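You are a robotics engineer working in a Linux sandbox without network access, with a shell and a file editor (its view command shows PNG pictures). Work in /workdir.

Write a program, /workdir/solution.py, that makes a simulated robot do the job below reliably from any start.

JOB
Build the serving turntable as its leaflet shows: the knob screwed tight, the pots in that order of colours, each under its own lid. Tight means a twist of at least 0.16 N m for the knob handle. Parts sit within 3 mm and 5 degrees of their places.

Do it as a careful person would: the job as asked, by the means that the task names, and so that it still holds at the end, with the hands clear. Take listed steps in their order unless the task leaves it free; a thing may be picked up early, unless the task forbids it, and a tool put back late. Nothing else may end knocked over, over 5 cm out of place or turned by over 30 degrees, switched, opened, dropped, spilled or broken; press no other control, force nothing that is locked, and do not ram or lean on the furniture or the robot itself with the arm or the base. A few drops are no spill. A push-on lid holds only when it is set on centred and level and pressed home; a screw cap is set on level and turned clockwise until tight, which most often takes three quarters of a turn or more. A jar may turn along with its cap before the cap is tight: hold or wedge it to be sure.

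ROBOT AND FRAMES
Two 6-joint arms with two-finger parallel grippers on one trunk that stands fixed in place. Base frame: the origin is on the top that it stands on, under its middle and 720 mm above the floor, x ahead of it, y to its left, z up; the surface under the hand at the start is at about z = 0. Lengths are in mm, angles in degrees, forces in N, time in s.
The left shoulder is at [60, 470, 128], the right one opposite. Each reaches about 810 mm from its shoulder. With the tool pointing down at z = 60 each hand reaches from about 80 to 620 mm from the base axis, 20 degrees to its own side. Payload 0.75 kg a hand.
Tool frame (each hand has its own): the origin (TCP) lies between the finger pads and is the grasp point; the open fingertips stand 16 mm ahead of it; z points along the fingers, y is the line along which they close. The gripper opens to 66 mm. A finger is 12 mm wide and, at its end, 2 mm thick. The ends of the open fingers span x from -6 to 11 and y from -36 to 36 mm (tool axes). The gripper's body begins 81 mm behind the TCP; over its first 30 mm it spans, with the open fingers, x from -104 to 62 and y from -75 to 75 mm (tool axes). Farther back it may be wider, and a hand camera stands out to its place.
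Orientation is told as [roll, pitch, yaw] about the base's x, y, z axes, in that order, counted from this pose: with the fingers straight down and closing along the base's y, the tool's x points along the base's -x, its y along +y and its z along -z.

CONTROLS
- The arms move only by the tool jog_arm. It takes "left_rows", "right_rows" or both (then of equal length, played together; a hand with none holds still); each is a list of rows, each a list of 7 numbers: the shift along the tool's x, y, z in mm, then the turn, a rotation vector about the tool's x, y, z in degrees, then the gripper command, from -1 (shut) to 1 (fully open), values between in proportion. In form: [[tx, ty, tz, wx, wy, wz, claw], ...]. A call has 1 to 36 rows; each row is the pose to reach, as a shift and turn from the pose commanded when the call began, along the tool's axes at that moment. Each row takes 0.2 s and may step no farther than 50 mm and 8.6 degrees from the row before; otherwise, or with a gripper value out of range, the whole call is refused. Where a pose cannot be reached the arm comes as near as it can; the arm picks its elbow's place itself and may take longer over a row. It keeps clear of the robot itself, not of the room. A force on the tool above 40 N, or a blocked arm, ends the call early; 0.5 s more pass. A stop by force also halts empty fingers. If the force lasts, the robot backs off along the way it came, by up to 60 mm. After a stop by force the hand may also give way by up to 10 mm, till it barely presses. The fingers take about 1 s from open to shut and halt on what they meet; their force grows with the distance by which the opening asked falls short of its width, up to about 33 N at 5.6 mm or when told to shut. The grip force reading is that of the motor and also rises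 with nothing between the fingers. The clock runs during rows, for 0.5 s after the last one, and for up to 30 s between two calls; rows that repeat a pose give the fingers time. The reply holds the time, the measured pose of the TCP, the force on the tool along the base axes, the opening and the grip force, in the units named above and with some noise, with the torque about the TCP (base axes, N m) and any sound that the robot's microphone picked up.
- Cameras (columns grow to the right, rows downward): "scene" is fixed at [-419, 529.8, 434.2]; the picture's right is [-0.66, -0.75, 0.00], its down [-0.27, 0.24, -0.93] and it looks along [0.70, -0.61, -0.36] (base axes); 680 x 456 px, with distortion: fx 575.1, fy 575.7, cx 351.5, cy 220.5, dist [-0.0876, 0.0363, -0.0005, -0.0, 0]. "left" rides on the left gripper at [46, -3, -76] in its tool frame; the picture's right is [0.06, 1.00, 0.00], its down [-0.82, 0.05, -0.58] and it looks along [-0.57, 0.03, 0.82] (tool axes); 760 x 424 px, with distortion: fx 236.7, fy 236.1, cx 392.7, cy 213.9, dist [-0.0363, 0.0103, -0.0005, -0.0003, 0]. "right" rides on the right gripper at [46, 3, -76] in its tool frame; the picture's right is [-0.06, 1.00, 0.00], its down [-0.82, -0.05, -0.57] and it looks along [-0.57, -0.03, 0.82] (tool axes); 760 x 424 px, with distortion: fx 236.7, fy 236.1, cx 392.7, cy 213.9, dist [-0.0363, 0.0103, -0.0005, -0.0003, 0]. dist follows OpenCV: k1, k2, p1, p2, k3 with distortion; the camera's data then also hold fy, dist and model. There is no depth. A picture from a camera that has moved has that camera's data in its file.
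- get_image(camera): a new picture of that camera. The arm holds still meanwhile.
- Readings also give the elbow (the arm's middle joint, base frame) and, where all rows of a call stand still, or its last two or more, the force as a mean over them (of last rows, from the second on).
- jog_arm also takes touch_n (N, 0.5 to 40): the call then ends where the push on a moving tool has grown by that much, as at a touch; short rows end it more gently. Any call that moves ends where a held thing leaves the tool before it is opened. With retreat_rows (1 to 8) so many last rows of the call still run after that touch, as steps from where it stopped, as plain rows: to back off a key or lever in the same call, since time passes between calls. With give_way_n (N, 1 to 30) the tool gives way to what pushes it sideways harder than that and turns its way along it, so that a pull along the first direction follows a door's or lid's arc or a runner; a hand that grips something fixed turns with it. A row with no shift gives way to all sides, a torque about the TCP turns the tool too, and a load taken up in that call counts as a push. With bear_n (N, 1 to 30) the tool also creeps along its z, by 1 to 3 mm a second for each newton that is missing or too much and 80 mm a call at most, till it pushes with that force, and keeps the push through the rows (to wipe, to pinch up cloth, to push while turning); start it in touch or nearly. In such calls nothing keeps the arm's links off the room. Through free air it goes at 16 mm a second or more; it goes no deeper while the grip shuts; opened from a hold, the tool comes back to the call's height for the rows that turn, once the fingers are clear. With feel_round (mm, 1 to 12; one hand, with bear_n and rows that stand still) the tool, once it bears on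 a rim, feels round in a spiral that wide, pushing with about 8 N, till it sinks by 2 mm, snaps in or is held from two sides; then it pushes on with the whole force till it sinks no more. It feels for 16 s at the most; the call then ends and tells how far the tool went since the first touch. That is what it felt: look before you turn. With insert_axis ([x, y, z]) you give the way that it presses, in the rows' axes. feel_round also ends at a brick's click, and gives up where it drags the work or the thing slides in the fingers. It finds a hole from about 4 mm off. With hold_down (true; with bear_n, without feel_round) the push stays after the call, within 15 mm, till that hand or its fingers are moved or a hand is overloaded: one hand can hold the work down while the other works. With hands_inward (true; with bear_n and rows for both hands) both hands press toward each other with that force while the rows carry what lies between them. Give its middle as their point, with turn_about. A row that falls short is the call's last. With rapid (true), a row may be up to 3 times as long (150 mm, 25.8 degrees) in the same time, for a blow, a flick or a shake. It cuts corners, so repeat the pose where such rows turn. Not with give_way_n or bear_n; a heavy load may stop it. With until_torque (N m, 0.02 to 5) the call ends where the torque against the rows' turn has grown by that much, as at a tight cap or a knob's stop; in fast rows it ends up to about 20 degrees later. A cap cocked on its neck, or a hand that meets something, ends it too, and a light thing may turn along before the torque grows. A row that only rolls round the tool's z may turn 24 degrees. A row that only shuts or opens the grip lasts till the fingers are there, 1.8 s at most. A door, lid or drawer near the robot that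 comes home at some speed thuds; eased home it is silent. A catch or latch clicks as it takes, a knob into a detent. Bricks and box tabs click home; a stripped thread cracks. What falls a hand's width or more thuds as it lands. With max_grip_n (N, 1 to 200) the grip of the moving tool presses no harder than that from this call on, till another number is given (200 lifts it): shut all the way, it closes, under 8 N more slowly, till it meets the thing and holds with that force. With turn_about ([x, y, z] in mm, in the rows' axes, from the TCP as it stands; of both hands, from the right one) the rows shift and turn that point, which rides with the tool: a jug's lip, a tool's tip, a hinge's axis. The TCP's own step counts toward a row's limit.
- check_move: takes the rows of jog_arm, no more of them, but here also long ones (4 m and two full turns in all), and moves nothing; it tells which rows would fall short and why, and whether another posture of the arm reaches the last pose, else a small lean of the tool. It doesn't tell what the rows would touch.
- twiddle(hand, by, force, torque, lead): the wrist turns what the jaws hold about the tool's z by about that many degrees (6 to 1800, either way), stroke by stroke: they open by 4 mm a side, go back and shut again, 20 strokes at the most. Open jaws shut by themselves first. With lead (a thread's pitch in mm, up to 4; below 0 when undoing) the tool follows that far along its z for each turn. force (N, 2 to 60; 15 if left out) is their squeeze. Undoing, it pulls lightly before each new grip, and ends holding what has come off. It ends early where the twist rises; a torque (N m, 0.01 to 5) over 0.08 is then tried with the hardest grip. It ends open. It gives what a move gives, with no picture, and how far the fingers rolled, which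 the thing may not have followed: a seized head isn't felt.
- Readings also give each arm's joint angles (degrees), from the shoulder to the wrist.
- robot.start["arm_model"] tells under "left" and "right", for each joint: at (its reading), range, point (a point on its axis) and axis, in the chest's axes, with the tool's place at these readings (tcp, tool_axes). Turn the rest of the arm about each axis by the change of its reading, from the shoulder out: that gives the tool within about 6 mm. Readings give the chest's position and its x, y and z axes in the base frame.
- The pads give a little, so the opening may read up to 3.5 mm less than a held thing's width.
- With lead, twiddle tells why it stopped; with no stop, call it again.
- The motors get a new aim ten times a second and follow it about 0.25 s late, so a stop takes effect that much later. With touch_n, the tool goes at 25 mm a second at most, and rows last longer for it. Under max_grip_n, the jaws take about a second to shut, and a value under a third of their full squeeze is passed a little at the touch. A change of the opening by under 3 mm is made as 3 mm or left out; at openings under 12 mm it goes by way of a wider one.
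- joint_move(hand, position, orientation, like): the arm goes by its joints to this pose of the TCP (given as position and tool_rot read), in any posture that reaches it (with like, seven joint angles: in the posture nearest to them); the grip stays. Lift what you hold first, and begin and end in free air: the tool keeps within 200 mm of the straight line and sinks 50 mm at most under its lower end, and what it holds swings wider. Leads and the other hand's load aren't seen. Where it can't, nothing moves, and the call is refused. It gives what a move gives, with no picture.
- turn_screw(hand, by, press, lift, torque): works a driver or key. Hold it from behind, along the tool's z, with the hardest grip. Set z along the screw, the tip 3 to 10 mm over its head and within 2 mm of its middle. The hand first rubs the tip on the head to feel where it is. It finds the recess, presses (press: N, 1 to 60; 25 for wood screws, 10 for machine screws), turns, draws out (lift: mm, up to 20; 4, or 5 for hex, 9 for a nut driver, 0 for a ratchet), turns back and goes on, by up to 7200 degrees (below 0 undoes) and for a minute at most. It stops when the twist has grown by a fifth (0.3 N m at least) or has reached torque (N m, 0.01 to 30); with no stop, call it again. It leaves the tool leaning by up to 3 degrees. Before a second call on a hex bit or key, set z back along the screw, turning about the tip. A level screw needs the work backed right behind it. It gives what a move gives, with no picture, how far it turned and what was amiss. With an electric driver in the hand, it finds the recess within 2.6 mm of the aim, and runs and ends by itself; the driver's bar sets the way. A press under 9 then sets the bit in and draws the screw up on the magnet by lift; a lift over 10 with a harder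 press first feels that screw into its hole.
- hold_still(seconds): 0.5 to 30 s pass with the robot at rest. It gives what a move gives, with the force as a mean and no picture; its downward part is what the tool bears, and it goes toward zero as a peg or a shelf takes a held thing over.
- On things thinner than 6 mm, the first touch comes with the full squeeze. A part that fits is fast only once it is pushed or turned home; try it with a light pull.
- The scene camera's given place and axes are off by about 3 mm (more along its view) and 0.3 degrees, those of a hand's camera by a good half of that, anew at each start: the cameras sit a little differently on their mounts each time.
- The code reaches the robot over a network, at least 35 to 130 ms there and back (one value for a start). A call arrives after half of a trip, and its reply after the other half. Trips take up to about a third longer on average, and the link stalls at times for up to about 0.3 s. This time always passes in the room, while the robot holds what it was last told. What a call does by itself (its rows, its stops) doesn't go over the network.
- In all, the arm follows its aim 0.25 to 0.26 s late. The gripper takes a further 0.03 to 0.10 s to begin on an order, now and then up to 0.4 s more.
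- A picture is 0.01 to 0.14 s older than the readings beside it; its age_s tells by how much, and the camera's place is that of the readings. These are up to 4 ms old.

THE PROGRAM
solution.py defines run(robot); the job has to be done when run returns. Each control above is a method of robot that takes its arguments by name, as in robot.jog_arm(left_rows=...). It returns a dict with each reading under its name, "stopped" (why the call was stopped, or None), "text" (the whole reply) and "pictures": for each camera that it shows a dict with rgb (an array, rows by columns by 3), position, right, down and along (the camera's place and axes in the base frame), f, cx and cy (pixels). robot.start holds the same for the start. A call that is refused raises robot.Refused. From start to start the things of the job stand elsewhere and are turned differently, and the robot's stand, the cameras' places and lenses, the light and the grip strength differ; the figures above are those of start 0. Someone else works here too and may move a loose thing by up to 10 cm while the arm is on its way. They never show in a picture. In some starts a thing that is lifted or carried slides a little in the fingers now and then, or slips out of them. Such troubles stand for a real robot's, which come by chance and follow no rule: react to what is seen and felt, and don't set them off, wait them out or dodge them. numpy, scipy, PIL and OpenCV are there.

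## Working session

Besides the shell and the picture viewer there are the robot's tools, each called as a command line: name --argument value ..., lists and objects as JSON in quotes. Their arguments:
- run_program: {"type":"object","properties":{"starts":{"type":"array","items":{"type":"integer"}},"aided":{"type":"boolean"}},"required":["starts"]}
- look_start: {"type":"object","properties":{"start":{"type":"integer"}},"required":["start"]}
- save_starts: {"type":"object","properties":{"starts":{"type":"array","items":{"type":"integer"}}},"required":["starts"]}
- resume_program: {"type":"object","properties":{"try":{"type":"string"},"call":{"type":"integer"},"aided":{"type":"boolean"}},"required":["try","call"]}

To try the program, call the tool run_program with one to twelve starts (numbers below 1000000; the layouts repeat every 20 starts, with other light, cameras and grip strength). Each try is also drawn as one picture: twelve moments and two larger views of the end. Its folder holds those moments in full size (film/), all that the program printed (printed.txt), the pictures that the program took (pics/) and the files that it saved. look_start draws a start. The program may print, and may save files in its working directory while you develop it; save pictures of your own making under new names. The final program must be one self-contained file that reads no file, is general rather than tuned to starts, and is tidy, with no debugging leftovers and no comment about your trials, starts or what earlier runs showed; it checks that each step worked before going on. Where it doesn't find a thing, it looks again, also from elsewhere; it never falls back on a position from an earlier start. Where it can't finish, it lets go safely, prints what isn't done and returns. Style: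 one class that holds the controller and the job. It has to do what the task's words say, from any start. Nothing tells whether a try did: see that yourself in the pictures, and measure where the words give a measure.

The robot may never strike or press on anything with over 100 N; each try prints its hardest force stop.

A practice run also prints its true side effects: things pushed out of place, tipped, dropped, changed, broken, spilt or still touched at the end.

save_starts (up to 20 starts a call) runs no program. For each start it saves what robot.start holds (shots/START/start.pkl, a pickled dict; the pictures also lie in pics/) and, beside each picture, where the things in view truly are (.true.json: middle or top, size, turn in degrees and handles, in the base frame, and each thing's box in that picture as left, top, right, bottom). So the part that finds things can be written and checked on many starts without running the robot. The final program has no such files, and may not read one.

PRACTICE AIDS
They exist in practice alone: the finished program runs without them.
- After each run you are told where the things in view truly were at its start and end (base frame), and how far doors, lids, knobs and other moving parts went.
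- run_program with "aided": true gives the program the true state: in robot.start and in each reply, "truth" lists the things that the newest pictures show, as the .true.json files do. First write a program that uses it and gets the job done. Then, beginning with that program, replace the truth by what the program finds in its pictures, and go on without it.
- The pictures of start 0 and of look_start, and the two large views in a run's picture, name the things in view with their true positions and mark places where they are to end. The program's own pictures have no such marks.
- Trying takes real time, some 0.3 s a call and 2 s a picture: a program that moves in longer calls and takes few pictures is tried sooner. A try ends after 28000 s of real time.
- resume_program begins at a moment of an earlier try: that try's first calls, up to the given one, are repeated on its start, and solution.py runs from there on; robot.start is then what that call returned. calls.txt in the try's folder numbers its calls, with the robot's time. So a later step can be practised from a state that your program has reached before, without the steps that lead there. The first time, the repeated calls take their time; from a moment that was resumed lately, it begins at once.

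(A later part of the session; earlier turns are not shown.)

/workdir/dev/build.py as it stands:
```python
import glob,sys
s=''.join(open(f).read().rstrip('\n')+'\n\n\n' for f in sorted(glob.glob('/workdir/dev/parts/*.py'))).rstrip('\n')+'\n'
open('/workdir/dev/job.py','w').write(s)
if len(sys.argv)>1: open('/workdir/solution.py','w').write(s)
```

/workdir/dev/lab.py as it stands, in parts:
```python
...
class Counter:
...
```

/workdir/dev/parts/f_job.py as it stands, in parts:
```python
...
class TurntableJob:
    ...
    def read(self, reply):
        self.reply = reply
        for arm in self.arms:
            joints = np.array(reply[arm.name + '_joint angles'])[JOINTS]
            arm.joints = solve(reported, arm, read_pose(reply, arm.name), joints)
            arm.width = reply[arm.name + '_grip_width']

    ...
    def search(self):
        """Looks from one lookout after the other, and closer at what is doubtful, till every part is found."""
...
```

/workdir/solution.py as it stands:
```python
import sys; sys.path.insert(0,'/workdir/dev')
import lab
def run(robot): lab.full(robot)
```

```bash
cd /workdir/dev; cat > t32.py <<'E'
import glob,re,numpy as np
S={'pot':[],'lid':[]}
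for f in sorted(glob.glob('/workdir/runs/04[34]_*/log.txt')+glob.glob('/workdir/runs/05[0146]_*/log.txt')):
    cur=None
    for l in open(f):
        m=re.search(r'\[(\d+)\|.*\] insert (\w+) (pot|lid)',l)
        if m: cur=[f.split('/')[-2],m[1],m[3],[]]
        elif cur and ('  down at' in l or 'spiral at' in l):
            cur[3].append(('s' if 'spiral' in l else '')+re.search(r'err \[(.*?)\]',l)[1].split()[2])
        elif cur and 'inserted' in l:
            if len(cur[3])>2: print(*cur[:3],' '.join(cur[3]),l.split()[-1])
            else: S[cur[2]].append(float(cur[3][-1]))
            cur=None
for k,v in S.items(): print(k,len(v),np.percentile(v,[0,5,50,95,99,100]))
E
python t32.py
```

```text
044_start2011 504 lid 4.6 2.4 s0.6 True
044_start2014 371 pot 7.5 s3. 1.3 True
044_start2014 566 lid 7.3 s3. 2.4 s1. True
050_start2015 391 pot 5.6 s2.8 0.7 True
050_start2018 382 pot 7.1 s6.6 s5.8 False
050_start2018 392 pot 6.8 s7.3 s6.8 False
050_start2019 510 lid 5.9 s1.5 1.2 True
051_start2027 480 lid 7.2 s3.5 0.2 True
051_start2028 371 pot 5.7 s3.6 3.4 s0.5 True
051_start2032 384 pot 3.2 3. s0.9 True
051_start2033 487 lid 6.8 s1.2 0.9 True
051_start2036 509 lid 5.6 s2.6 0.7 True
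054_start2038 417 pot 3.8 2.5 s2.6 s1.2 True
054_start2046 426 pot 3.6 2.4 s2.8 s2.7 False
054_start2047 508 lid 5.7 s1.6 0.5 True
054_start2047 533 lid 5. 3.5 s3.4 s3.7 False
056_start1024 483 lid 3.5 2.6 s2.4 s2.6 False
056_start1024 497 lid 3.3 2.3 s2.4 s2.5 False
056_start2052 513 pot 4.5 3.6 s1.3 True
056_start2054 452 pot 5.3 4. s4. s2.3 False
056_start2054 575 lid 6.2 s2.9 1.2 True
pot 275 [-1.6   -0.6    0.1    0.8    1.452  2.1  ]
lid 272 [-3.4   -0.4    0.3    1.1    1.429  1.9  ]
```

```bash
cd /workdir/dev; cp -r parts parts_056; python build.py x; python - <<'E'
import ast,re,collections
src=open('/workdir/solution.py').read(); t=ast.parse(src)
words=collections.Counter(re.findall(r'[A-Za-z_]\w*',re.sub(r'""".*?"""','',re.sub(r'#.*','',src),flags=re.S)))
names=[n.name for n in ast.walk(t) if isinstance(n,(ast.FunctionDef,ast.ClassDef))]
names+=[x.id for n in t.body if isinstance(n,ast.Assign) for x in ast.walk(n.targets[0]) if isinstance(x,ast.Name)]
names+=[(a.asname or a.name) for n in t.body if isinstance(n,(ast.Import,ast.ImportFrom)) for a in n.names]
print('unused',[n for n in names if words[n]<2])
for f in ast.walk(t):
    if isinstance(f,ast.FunctionDef):
        loads={x.id for x in ast.walk(f) if isinstance(x,ast.Name) and isinstance(x.ctx,ast.Load)}
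        st={x.id for x in ast.walk(f) if isinstance(x,ast.Name) and isinstance(x.ctx,ast.Store)}|{a.arg for a in f.args.args}
        u=st-loads-{'_','self'}
        if u: print(f.name,u)
kw=collections.Counter(k.arg for n in ast.walk(t) if isinstance(n,ast.Call) and getattr(n.func,'id','')=='Record' for k in n.keywords)
loads={x.attr for x in ast.walk(t) if isinstance(x,ast.Attribute) and isinstance(x.ctx,ast.Load)}
print('fields never read',[k for k in kw if k not in loads])
print([l for l in src.split('\n') if len(l)>120 or l!=l.rstrip()], len(src.split('\n')))
E
grep -n -i "open(\|pickle\|trial\|start [0-9]\|debug\|print(\|truth" /workdir/solution.py; md5sum /workdir/solution.py
```

```text
unused ['__init__']
fields never read ['root', 'offset']
[] 1657
1619:                print(f'Setback: {setback}')
1634:                print(f'Setback: {setback}')
1648:            print('The turntable is built.')
1651:            print(f'Not done, as {reason}. Not placed: {names}.', '' if self.tight else 'The knob is not tight.')
914aa2e1edcbdcb750385ab65c82a7b1  /workdir/solution.py
```

run_program --starts '[3000,3001,3002,3003,3004,3005,3006,3007,3008,3009]'

```text
start 3000: the program ran to its end; ended at 793 s after 553 calls; force stops 0; side effects: none; picture: runs/057_start3000/film.png
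truly, at the start (base frame, mm): turntable base middle [356.0, -89.0, 50.0], turned -83.0 degrees; steel ball middle [147.0, 332.0, 21.0], turned -87.0 degrees; steel ball middle [150.0, 280.0, 21.0], turned -87.0 degrees; steel ball middle [153.0, 228.0, 21.0], turned -87.0 degrees; steel ball middle [156.0, 176.0, 21.0], turned -87.0 degrees; steel ball middle [159.0, 124.0, 21.0], turned -87.0 degrees; steel ball middle [162.0, 72.0, 21.0], turned -87.0 degrees; platter middle [352.0, 186.0, 22.0], turned -89.0 degrees; relish pot middle [395.0, -267.0, 21.0], turned -108.0 degrees; pot lid middle [119.0, -331.0, 16.0], turned -123.0 degrees; relish pot middle [551.0, -261.0, 21.0], turned -115.0 degrees; pot lid middle [147.0, -180.0, 16.0], turned -119.0 degrees; relish pot middle [295.0, -285.0, 21.0], turned -97.0 degrees; pot lid middle [296.0, -471.0, 16.0], turned -117.0 degrees; relish pot middle [522.0, -397.0, 21.0], turned -111.0 degrees; pot lid middle [217.0, -317.0, 16.0], turned -87.0 degrees
truly, at the end (base frame, mm): turntable base middle [356.0, -89.0, 50.0], turned -83.0 degrees; platter middle [355.0, -90.0, 64.0], turned -109.0 degrees; relish pot middle [401.0, -27.0, 73.0], turned -177.0 degrees; pot lid middle [401.0, -27.0, 102.0], turned 164.0 degrees; relish pot middle [312.0, -27.0, 73.0], turned 12.0 degrees; pot lid middle [312.0, -27.0, 102.0], turned 159.0 degrees; relish pot middle [282.0, -112.0, 73.0], turned -78.0 degrees; pot lid middle [282.0, -112.0, 102.0], turned -139.0 degrees; relish pot middle [354.0, -166.0, 73.0], turned -77.0 degrees; pot lid middle [353.0, -166.0, 102.0], turned -159.0 degrees; relish pot middle [430.0, -113.0, 73.0], turned -80.0 degrees; pot lid middle [430.0, -113.0, 102.0], turned -65.0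 degrees; knob handle middle [356.0, -89.0, 114.0], turned -150.0 degrees; rosette middle [280.0, 430.0, 8.0], turned -90.0 degrees; rosette middle [340.0, 430.0, 8.0], turned -90.0 degrees; ceiling beam middle [320.0, 491.0, 15.0], turned 0.0 degrees
The turntable is built.

start 3001: the program ran to its end; ended at 760 s after 525 calls; force stops 0; side effects: none; picture: runs/057_start3001/film.png
truly, at the start (base frame, mm): turntable base middle [343.0, -9.0, 50.0], turned -100.0 degrees; steel ball middle [148.0, 328.0, 21.0], turned -84.0 degrees; steel ball middle [153.0, 276.0, 21.0], turned -84.0 degrees; steel ball middle [159.0, 225.0, 21.0], turned -84.0 degrees; steel ball middle [164.0, 173.0, 21.0], turned -84.0 degrees; steel ball middle [170.0, 121.0, 21.0], turned -84.0 degrees; steel ball middle [176.0, 70.0, 21.0], turned -84.0 degrees; platter middle [358.0, 283.0, 22.0], turned -97.0 degrees; relish pot middle [410.0, -177.0, 21.0], turned -81.0 degrees; pot lid middle [153.0, -366.0, 16.0], turned -86.0 degrees; relish pot middle [536.0, -142.0, 21.0], turned -73.0 degrees; pot lid middle [154.0, -120.0, 16.0], turned -97.0 degrees; relish pot middle [323.0, -178.0, 21.0], turned -81.0 degrees; pot lid middle [375.0, -346.0, 16.0], turned -98.0 degrees; relish pot middle [504.0, -266.0, 21.0], turned -91.0 degrees; pot lid middle [177.0, -230.0, 16.0], turned -60.0 degrees
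truly, at the end (base frame, mm): turntable base middle [334.0, -15.0, 50.0], turned -97.0 degrees; platter middle [334.0, -15.0, 64.0], turned -134.0 degrees; relish pot middle [403.0, 23.0, 73.0], turned 99.0 degrees; pot lid middle [402.0, 23.0, 102.0], turned 106.0 degrees; relish pot middle [321.0, 62.0, 73.0], turned 105.0 degrees; pot lid middle [322.0, 62.0, 102.0], turned 110.0 degrees; relish pot middle [260.0, -3.0, 73.0], turned -116.0 degrees; pot lid middle [260.0, -2.0, 102.0], turned 153.0 degrees; relish pot middle [301.0, -82.0, 73.0], turned -72.0 degrees; pot lid middle [301.0, -81.0, 102.0], turned -66.0 degrees; relish pot middle [390.0, -66.0, 73.0], turned -138.0 degrees; pot lid middle [390.0, -67.0, 102.0], turned -68.0 degrees; knob handle middle [334.0, -15.0, 114.0], turned -123.0 degrees; rosette middle [280.0, 530.0, 8.0], turned -90.0 degrees; rosette middle [220.0, 530.0, 8.0], turned -90.0 degrees; rosette middle [340.0, 530.0, 8.0], turned -90.0 degrees
The turntable is built.

start 3002: the program ran to its end; ended at 783 s after 521 calls; force stops 0; side effects: none; picture: runs/057_start3002/film.png
truly, at the start (base frame, mm): turntable base middle [317.0, -62.0, 50.0], turned -90.0 degrees; steel ball middle [166.0, 349.0, 21.0], turned -88.0 degrees; steel ball middle [168.0, 297.0, 21.0], turned -88.0 degrees; steel ball middle [169.0, 245.0, 21.0], turned -88.0 degrees; steel ball middle [170.0, 193.0, 21.0], turned -88.0 degrees; steel ball middle [172.0, 141.0, 21.0], turned -88.0 degrees; steel ball middle [173.0, 89.0, 21.0], turned -88.0 degrees; platter middle [346.0, 252.0, 22.0], turned -78.0 degrees; relish pot middle [403.0, -227.0, 21.0], turned -107.0 degrees; relish pot middle [508.0, -231.0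, 21.0], turned -89.0 degrees; pot lid middle [145.0, -124.0, 16.0], turned -67.0 degrees; relish pot middle [296.0, -218.0, 21.0], turned -83.0 degrees; pot lid middle [349.0, -412.0, 16.0], turned -113.0 degrees; relish pot middle [523.0, -344.0, 21.0], turned -78.0 degrees; pot lid middle [219.0, -350.0, 16.0], turned -104.0 degrees; relish pot middle [405.0, -326.0, 21.0], turned -86.0 degrees
truly, at the end (base frame, mm): turntable base middle [317.0, -61.0, 50.0], turned -90.0 degrees; platter middle [317.0, -62.0, 64.0], turned -106.0 degrees; relish pot middle [360.0, 4.0, 73.0], turned 7.0 degrees; pot lid middle [361.0, 3.0, 102.0], turned -72.0 degrees; relish pot middle [269.0, 0.0, 73.0], turned -89.0 degrees; pot lid middle [269.0, -1.0, 102.0], turned -57.0 degrees; relish pot middle [244.0, -88.0, 73.0], turned -83.0 degrees; pot lid middle [245.0, -88.0, 102.0], turned 10.0 degrees; relish pot middle [321.0, -138.0, 73.0], turned -41.0 degrees; pot lid middle [321.0, -138.0, 102.0], turned -9.0 degrees; relish pot middle [392.0, -81.0, 73.0], turned -70.0 degrees; pot lid middle [392.0, -80.0, 102.0], turned -2.0 degrees; knob handle middle [317.0, -61.0, 114.0], turned -130.0 degrees; rosette middle [340.0, 480.0, 8.0], turned -90.0 degrees; rosette middle [400.0, 480.0, 8.0], turned -90.0 degrees; ball block middle [169.0, 219.0, 8.0], turned -88.0 degrees
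The turntable is built.

start 3003: the program ran to its end; ended at 800 s after 529 calls; force stops 0; side effects: none; picture: runs/057_start3003/film.png
truly, at the start (base frame, mm): turntable base middle [351.0, -13.0, 50.0], turned -93.0 degrees; steel ball middle [189.0, 362.0, 21.0], turned -93.0 degrees; steel ball middle [186.0, 310.0, 21.0], turned -93.0 degrees; steel ball middle [184.0, 258.0, 21.0], turned -93.0 degrees; steel ball middle [181.0, 206.0, 21.0], turned -93.0 degrees; steel ball middle [178.0, 154.0, 21.0], turned -93.0 degrees; steel ball middle [176.0, 102.0, 21.0], turned -93.0 degrees; platter middle [352.0, 272.0, 22.0], turned -82.0 degrees; relish pot middle [411.0, -179.0, 21.0], turned -99.0 degrees; relish pot middle [500.0, -179.0, 21.0], turned -95.0 degrees; pot lid middle [190.0, -109.0, 16.0], turned -85.0 degrees; relish pot middle [326.0, -176.0, 21.0], turned -94.0 degrees; pot lid middle [238.0, -375.0, 16.0], turned -105.0 degrees; relish pot middle [590.0, -197.0, 21.0], turned -115.0 degrees; pot lid middle [231.0, -272.0, 16.0], turned -85.0 degrees; relish pot middle [435.0, -261.0, 21.0], turned -80.0 degrees
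truly, at the end (base frame, mm): turntable base middle [350.0, -21.0, 50.0], turned 130.0 degrees; platter middle [349.0, -20.0, 64.0], turned 148.0 degrees; relish pot middle [421.0, 8.0, 73.0], turned 65.0 degrees; pot lid middle [422.0, 9.0, 102.0], turned 108.0 degrees; relish pot middle [345.0, 56.0, 73.0], turned 150.0 degrees; pot lid middle [345.0, 55.0, 102.0], turned 131.0 degrees; relish pot middle [276.0, -1.0, 73.0], turned -162.0 degrees; pot lid middle [277.0, -2.0, 102.0], turned 131.0 degrees; relish pot middle [311.0, -86.0, 73.0], turned -67.0 degrees; pot lid middle [312.0, -86.0, 102.0], turned -77.0 degrees; relish pot middle [400.0, -79.0, 73.0], turned -6.0 degrees; pot lid middle [400.0, -79.0, 102.0], turned -80.0 degrees; knob handle middle [350.0, -21.0, 114.0], turned 27.0 degrees; ball block middle [183.0, 232.0, 8.0], turned -93.0 degrees; ceiling leaflet middle [589.0, 590.0, 133.0], turned -90.0 degrees
The turntable is built.

start 3004: the program ran to its end; ended at 866 s after 592 calls; force stops 0; side effects: none; picture: runs/057_start3004/film.png
truly, at the start (base frame, mm): turntable base middle [341.0, -70.0, 50.0], turned -89.0 degrees; steel ball middle [168.0, 356.0, 21.0], turned -83.0 degrees; steel ball middle [174.0, 304.0, 21.0], turned -83.0 degrees; steel ball middle [180.0, 252.0, 21.0], turned -83.0 degrees; steel ball middle [186.0, 201.0, 21.0], turned -83.0 degrees; steel ball middle [192.0, 149.0, 21.0], turned -83.0 degrees; steel ball middle [198.0, 97.0, 21.0], turned -83.0 degrees; platter middle [359.0, 209.0, 22.0], turned -85.0 degrees; relish pot middle [395.0, -224.0, 21.0], turned -73.0 degrees; pot lid middle [200.0, -405.0, 16.0], turned -112.0 degrees; relish pot middle [490.0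, -220.0, 21.0], turned -90.0 degrees; pot lid middle [92.0, -113.0, 16.0], turned -92.0 degrees; relish pot middle [304.0, -220.0, 21.0], turned -97.0 degrees; pot lid middle [384.0, -421.0, 16.0], turned -121.0 degrees; relish pot middle [507.0, -294.0, 21.0], turned -89.0 degrees; pot lid middle [219.0, -243.0, 16.0], turned -121.0 degrees
truly, at the end (base frame, mm): turntable base middle [278.0, -50.0, 50.0], turned -90.0 degrees; platter middle [277.0, -50.0, 64.0], turned -110.0 degrees; relish pot middle [325.0, 11.0, 73.0], turned -14.0 degrees; pot lid middle [325.0, 11.0, 102.0], turned -33.0 degrees; relish pot middle [234.0, 15.0, 73.0], turned -65.0 degrees; pot lid middle [234.0, 14.0, 102.0], turned -88.0 degrees; relish pot middle [204.0, -70.0, 73.0], turned -100.0 degrees; pot lid middle [204.0, -70.0, 102.0], turned -7.0 degrees; relish pot middle [275.0, -127.0, 73.0], turned 0.0 degrees; pot lid middle [275.0, -127.0, 102.0], turned -58.0 degrees; relish pot middle [351.0, -74.0, 73.0], turned -93.0 degrees; pot lid middle [352.0, -74.0, 102.0], turned -7.0 degrees; knob handle middle [278.0, -50.0, 114.0], turned -158.0 degrees; rosette middle [280.0, 480.0, 8.0], turned -90.0 degrees; rosette middle [220.0, 480.0, 8.0], turned -90.0 degrees; rosette middle [340.0, 480.0, 8.0], turned -90.0 degrees
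Setback: the blue pot has slipped out
The turntable is built.

start 3005: the program ran to its end; ended at 815 s after 559 calls; force stops 0; side effects: none; picture: runs/057_start3005/film.png
truly, at the start (base frame, mm): turntable base middle [322.0, 10.0, 50.0], turned -94.0 degrees; steel ball middle [114.0, 204.0, 21.0], turned -87.0 degrees; steel ball middle [117.0, 152.0, 21.0], turned -87.0 degrees; steel ball middle [120.0, 100.0, 21.0], turned -87.0 degrees; steel ball middle [123.0, 48.0, 21.0], turned -87.0 degrees; platter middle [279.0, 255.0, 22.0], turned -91.0 degrees; relish pot middle [386.0, -148.0, 21.0], turned -93.0 degrees; relish pot middle [467.0, -186.0, 21.0], turned -94.0 degrees; pot lid middle [124.0, -151.0, 16.0], turned -56.0 degrees; relish pot middle [306.0, -179.0, 21.0], turned -74.0 degrees; pot lid middle [402.0, -382.0, 16.0], turned -105.0 degrees; relish pot middle [604.0, -213.0, 21.0], turned -55.0 degrees; pot lid middle [125.0, -246.0, 16.0], turned -97.0 degrees; relish pot middle [436.0, -286.0, 21.0], turned -92.0 degrees; pot lid middle [340.0, -288.0, 16.0], turned -109.0 degrees; knob handle middle [506.0, -351.0, 27.0], turned -119.0 degrees
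truly, at the end (base frame, mm): turntable base middle [254.0, -1.0, 50.0], turned -99.0 degrees; platter middle [254.0, -2.0, 64.0], turned -112.0 degrees; relish pot middle [305.0, 58.0, 73.0], turned -136.0 degrees; pot lid middle [305.0, 58.0, 102.0], turned -140.0 degrees; relish pot middle [214.0, 64.0, 73.0], turned -132.0 degrees; pot lid middle [213.0, 64.0, 102.0], turned -167.0 degrees; relish pot middle [180.0, -19.0, 73.0], turned -73.0 degrees; pot lid middle [180.0, -18.0, 102.0], turned -167.0 degrees; relish pot middle [249.0, -77.0, 73.0], turned -9.0 degrees; pot lid middle [248.0, -77.0, 102.0], turned -106.0 degrees; relish pot middle [326.0, -30.0, 73.0], turned -94.0 degrees; pot lid middle [326.0, -30.0, 102.0], turned -83.0 degrees; knob handle middle [254.0, -1.0, 114.0], turned -161.0 degrees; rosette middle [280.0, 530.0, 8.0], turned -90.0 degrees; rosette middle [220.0, 530.0, 8.0], turned -90.0 degrees; rosette middle [340.0, 530.0, 8.0], turned -90.0 degrees
The turntable is built.

start 3006: the program ran to its end; ended at 825 s after 543 calls; force stops 0; side effects: none; picture: runs/057_start3006/film.png
truly, at the start (base frame, mm): turntable base middle [331.0, -21.0, 50.0], turned -93.0 degrees; steel ball middle [135.0, 362.0, 21.0], turned -103.0 degrees; steel ball middle [123.0, 312.0, 21.0], turned -103.0 degrees; steel ball middle [112.0, 261.0, 21.0], turned -103.0 degrees; steel ball middle [100.0, 210.0, 21.0], turned -103.0 degrees; steel ball middle [89.0, 160.0, 21.0], turned -103.0 degrees; steel ball middle [77.0, 109.0, 21.0], turned -103.0 degrees; platter middle [345.0, 291.0, 22.0], turned -101.0 degrees; relish pot middle [415.0, -185.0, 21.0], turned -95.0 degrees; pot lid middle [95.0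, -317.0, 16.0], turned -106.0 degrees; relish pot middle [493.0, -172.0, 21.0], turned -88.0 degrees; pot lid middle [118.0, -140.0, 16.0], turned -77.0 degrees; relish pot middle [297.0, -178.0, 21.0], turned -99.0 degrees; pot lid middle [225.0, -376.0, 16.0], turned -81.0 degrees; relish pot middle [527.0, -271.0, 21.0], turned -98.0 degrees; pot lid middle [209.0, -284.0, 16.0], turned -107.0 degrees
truly, at the end (base frame, mm): turntable base middle [347.0, -21.0, 50.0], turned -93.0 degrees; platter middle [347.0, -21.0, 64.0], turned -136.0 degrees; relish pot middle [417.0, 14.0, 73.0], turned 116.0 degrees; pot lid middle [416.0, 14.0, 102.0], turned 13.0 degrees; relish pot middle [337.0, 56.0, 73.0], turned 68.0 degrees; pot lid middle [337.0, 56.0, 102.0], turned 33.0 degrees; relish pot middle [271.0, -7.0, 73.0], turned -139.0 degrees; pot lid middle [271.0, -7.0, 102.0], turned -45.0 degrees; relish pot middle [311.0, -87.0, 73.0], turned -59.0 degrees; pot lid middle [311.0, -87.0, 102.0], turned -75.0 degrees; relish pot middle [402.0, -74.0, 73.0], turned -27.0 degrees; pot lid middle [401.0, -75.0, 102.0], turned 79.0 degrees; knob handle middle [347.0, -21.0, 114.0], turned -164.0 degrees; rosette middle [280.0, 530.0, 8.0], turned -90.0 degrees; rosette middle [220.0, 530.0, 8.0], turned -90.0 degrees; ceiling beam middle [320.0, 591.0, 15.0], turned 0.0 degrees
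The turntable is built.

start 3007: the program ran to its end; ended at 766 s after 516 calls; force stops 0; side effects: none; picture: runs/057_start3007/film.png
truly, at the start (base frame, mm): turntable base middle [345.0, 4.0, 50.0], turned -80.0 degrees; steel ball middle [92.0, 324.0, 21.0], turned -75.0 degrees; steel ball middle [105.0, 274.0, 21.0], turned -75.0 degrees; steel ball middle [119.0, 224.0, 21.0], turned -75.0 degrees; steel ball middle [133.0, 174.0, 21.0], turned -75.0 degrees; steel ball middle [147.0, 124.0, 21.0], turned -75.0 degrees; steel ball middle [161.0, 74.0, 21.0], turned -75.0 degrees; platter middle [334.0, 270.0, 22.0], turned -95.0 degrees; relish pot middle [401.0, -177.0, 21.0], turned -84.0 degrees; relish pot middle [526.0, -144.0, 21.0], turned -88.0 degrees; pot lid middle [123.0, -46.0, 16.0], turned -114.0 degrees; relish pot middle [303.0, -159.0, 21.0], turned -96.0 degrees; pot lid middle [236.0, -365.0, 16.0], turned -57.0 degrees; relish pot middle [516.0, -251.0, 21.0], turned -124.0 degrees; pot lid middle [142.0, -169.0, 16.0], turned -128.0 degrees; relish pot middle [396.0, -265.0, 21.0], turned -96.0 degrees
truly, at the end (base frame, mm): turntable base middle [328.0, -14.0, 50.0], turned -132.0 degrees; platter middle [327.0, -14.0, 64.0], turned -136.0 degrees; relish pot middle [397.0, 22.0, 73.0], turned 96.0 degrees; pot lid middle [397.0, 23.0, 102.0], turned 132.0 degrees; relish pot middle [315.0, 63.0, 73.0], turned 145.0 degrees; pot lid middle [315.0, 63.0, 102.0], turned 85.0 degrees; relish pot middle [253.0, 0.0, 73.0], turned 168.0 degrees; pot lid middle [253.0, 1.0, 102.0], turned -180.0 degrees; relish pot middle [293.0, -82.0, 73.0], turned -48.0 degrees; pot lid middle [293.0,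 -82.0, 102.0], turned -143.0 degrees; relish pot middle [383.0, -68.0, 73.0], turned -39.0 degrees; pot lid middle [382.0, -68.0, 102.0], turned -80.0 degrees; knob handle middle [328.0, -14.0, 114.0], turned -17.0 degrees; rosette middle [280.0, 530.0, 8.0], turned -90.0 degrees; rosette middle [220.0, 530.0, 8.0], turned -90.0 degrees; rosette middle [340.0, 530.0, 8.0], turned -90.0 degrees
The turntable is built.

start 3008: the program ran to its end; ended at 762 s after 539 calls; force stops 0; side effects: none; picture: runs/057_start3008/film.png
truly, at the start (base frame, mm): turntable base middle [305.0, -5.0, 50.0], turned -77.0 degrees; steel ball middle [190.0, 338.0, 21.0], turned -92.0 degrees; steel ball middle [188.0, 286.0, 21.0], turned -92.0 degrees; steel ball middle [186.0, 234.0, 21.0], turned -92.0 degrees; steel ball middle [184.0, 182.0, 21.0], turned -92.0 degrees; platter middle [357.0, 284.0, 22.0], turned -92.0 degrees; relish pot middle [412.0, -176.0, 21.0], turned -88.0 degrees; pot lid middle [93.0, -288.0, 16.0], turned -110.0 degrees; relish pot middle [523.0, -180.0, 21.0], turned -84.0 degrees; pot lid middle [241.0, -186.0, 16.0], turned -87.0 degrees; relish pot middle [325.0, -181.0, 21.0], turned -85.0 degrees; pot lid middle [284.0, -372.0, 16.0], turned -91.0 degrees; relish pot middle [605.0, -177.0, 21.0], turned -103.0 degrees; pot lid middle [222.0, -280.0, 16.0], turned -66.0 degrees; relish pot middle [436.0, -256.0, 21.0], turned -96.0 degrees; pot lid middle [323.0, -262.0, 16.0], turned -107.0 degrees
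truly, at the end (base frame, mm): turntable base middle [298.0, -11.0, 50.0], turned -73.0 degrees; platter middle [297.0, -12.0, 64.0], turned -128.0 degrees; relish pot middle [362.0, 32.0, 73.0], turned -143.0 degrees; pot lid middle [361.0, 32.0, 102.0], turned 116.0 degrees; relish pot middle [277.0, 63.0, 73.0], turned -160.0 degrees; pot lid middle [277.0, 63.0, 102.0], turned 153.0 degrees; relish pot middle [222.0, -8.0, 73.0], turned -113.0 degrees; pot lid middle [222.0, -7.0, 102.0], turned 169.0 degrees; relish pot middle [273.0, -83.0, 73.0], turned -91.0 degrees; pot lid middle [272.0, -83.0, 102.0], turned -54.0 degrees; relish pot middle [359.0, -59.0, 73.0], turned -132.0 degrees; pot lid middle [359.0, -60.0, 102.0], turned -91.0 degrees; knob handle middle [298.0, -11.0, 114.0], turned -111.0 degrees; ball block middle [189.0, 312.0, 8.0], turned -92.0 degrees; rosette middle [280.0, 530.0, 8.0], turned -90.0 degrees; rosette middle [220.0, 530.0, 8.0], turned -90.0 degrees
The turntable is built.

start 3009: the program ran to its end; ended at 779 s after 537 calls; force stops 0; side effects: none; picture: runs/057_start3009/film.png
truly, at the start (base frame, mm): turntable base middle [275.0, -95.0, 50.0], turned -86.0 degrees; steel ball middle [171.0, 237.0, 21.0], turned -82.0 degrees; steel ball middle [178.0, 186.0, 21.0], turned -82.0 degrees; steel ball middle [185.0, 134.0, 21.0], turned -82.0 degrees; steel ball middle [192.0, 83.0, 21.0], turned -82.0 degrees; platter middle [350.0, 177.0, 22.0], turned -87.0 degrees; relish pot middle [407.0, -253.0, 21.0], turned -90.0 degrees; pot lid middle [196.0, -445.0, 16.0], turned -101.0 degrees; relish pot middle [436.0, -154.0, 21.0], turned -78.0 degrees; pot lid middle [163.0, -263.0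, 16.0], turned -67.0 degrees; relish pot middle [323.0, -274.0, 21.0], turned -92.0 degrees; pot lid middle [291.0, -442.0, 16.0], turned -58.0 degrees; relish pot middle [489.0, -342.0, 21.0], turned -84.0 degrees; pot lid middle [161.0, -356.0, 16.0], turned -93.0 degrees; relish pot middle [409.0, -335.0, 21.0], turned -80.0 degrees; pot lid middle [275.0, -348.0, 16.0], turned -92.0 degrees
truly, at the end (base frame, mm): turntable base middle [275.0, -95.0, 50.0], turned -86.0 degrees; platter middle [275.0, -96.0, 64.0], turned -111.0 degrees; relish pot middle [324.0, -35.0, 73.0], turned -33.0 degrees; pot lid middle [323.0, -34.0, 102.0], turned -43.0 degrees; relish pot middle [234.0, -30.0, 73.0], turned -31.0 degrees; pot lid middle [235.0, -30.0, 102.0], turned -62.0 degrees; relish pot middle [201.0, -113.0, 73.0], turned -101.0 degrees; pot lid middle [201.0, -113.0, 102.0], turned 4.0 degrees; relish pot middle [270.0, -172.0, 73.0], turned -46.0 degrees; pot lid middle [270.0, -173.0, 102.0], turned -87.0 degrees; relish pot middle [348.0, -123.0, 73.0], turned -92.0 degrees; pot lid middle [348.0, -123.0, 102.0], turned -72.0 degrees; knob handle middle [275.0, -95.0, 114.0], turned -161.0 degrees; rosette middle [280.0, 430.0, 8.0], turned -90.0 degrees; rosette middle [220.0, 430.0, 8.0], turned -90.0 degrees; rosette middle [340.0, 430.0, 8.0], turned -90.0 degrees
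The turntable is built.
```

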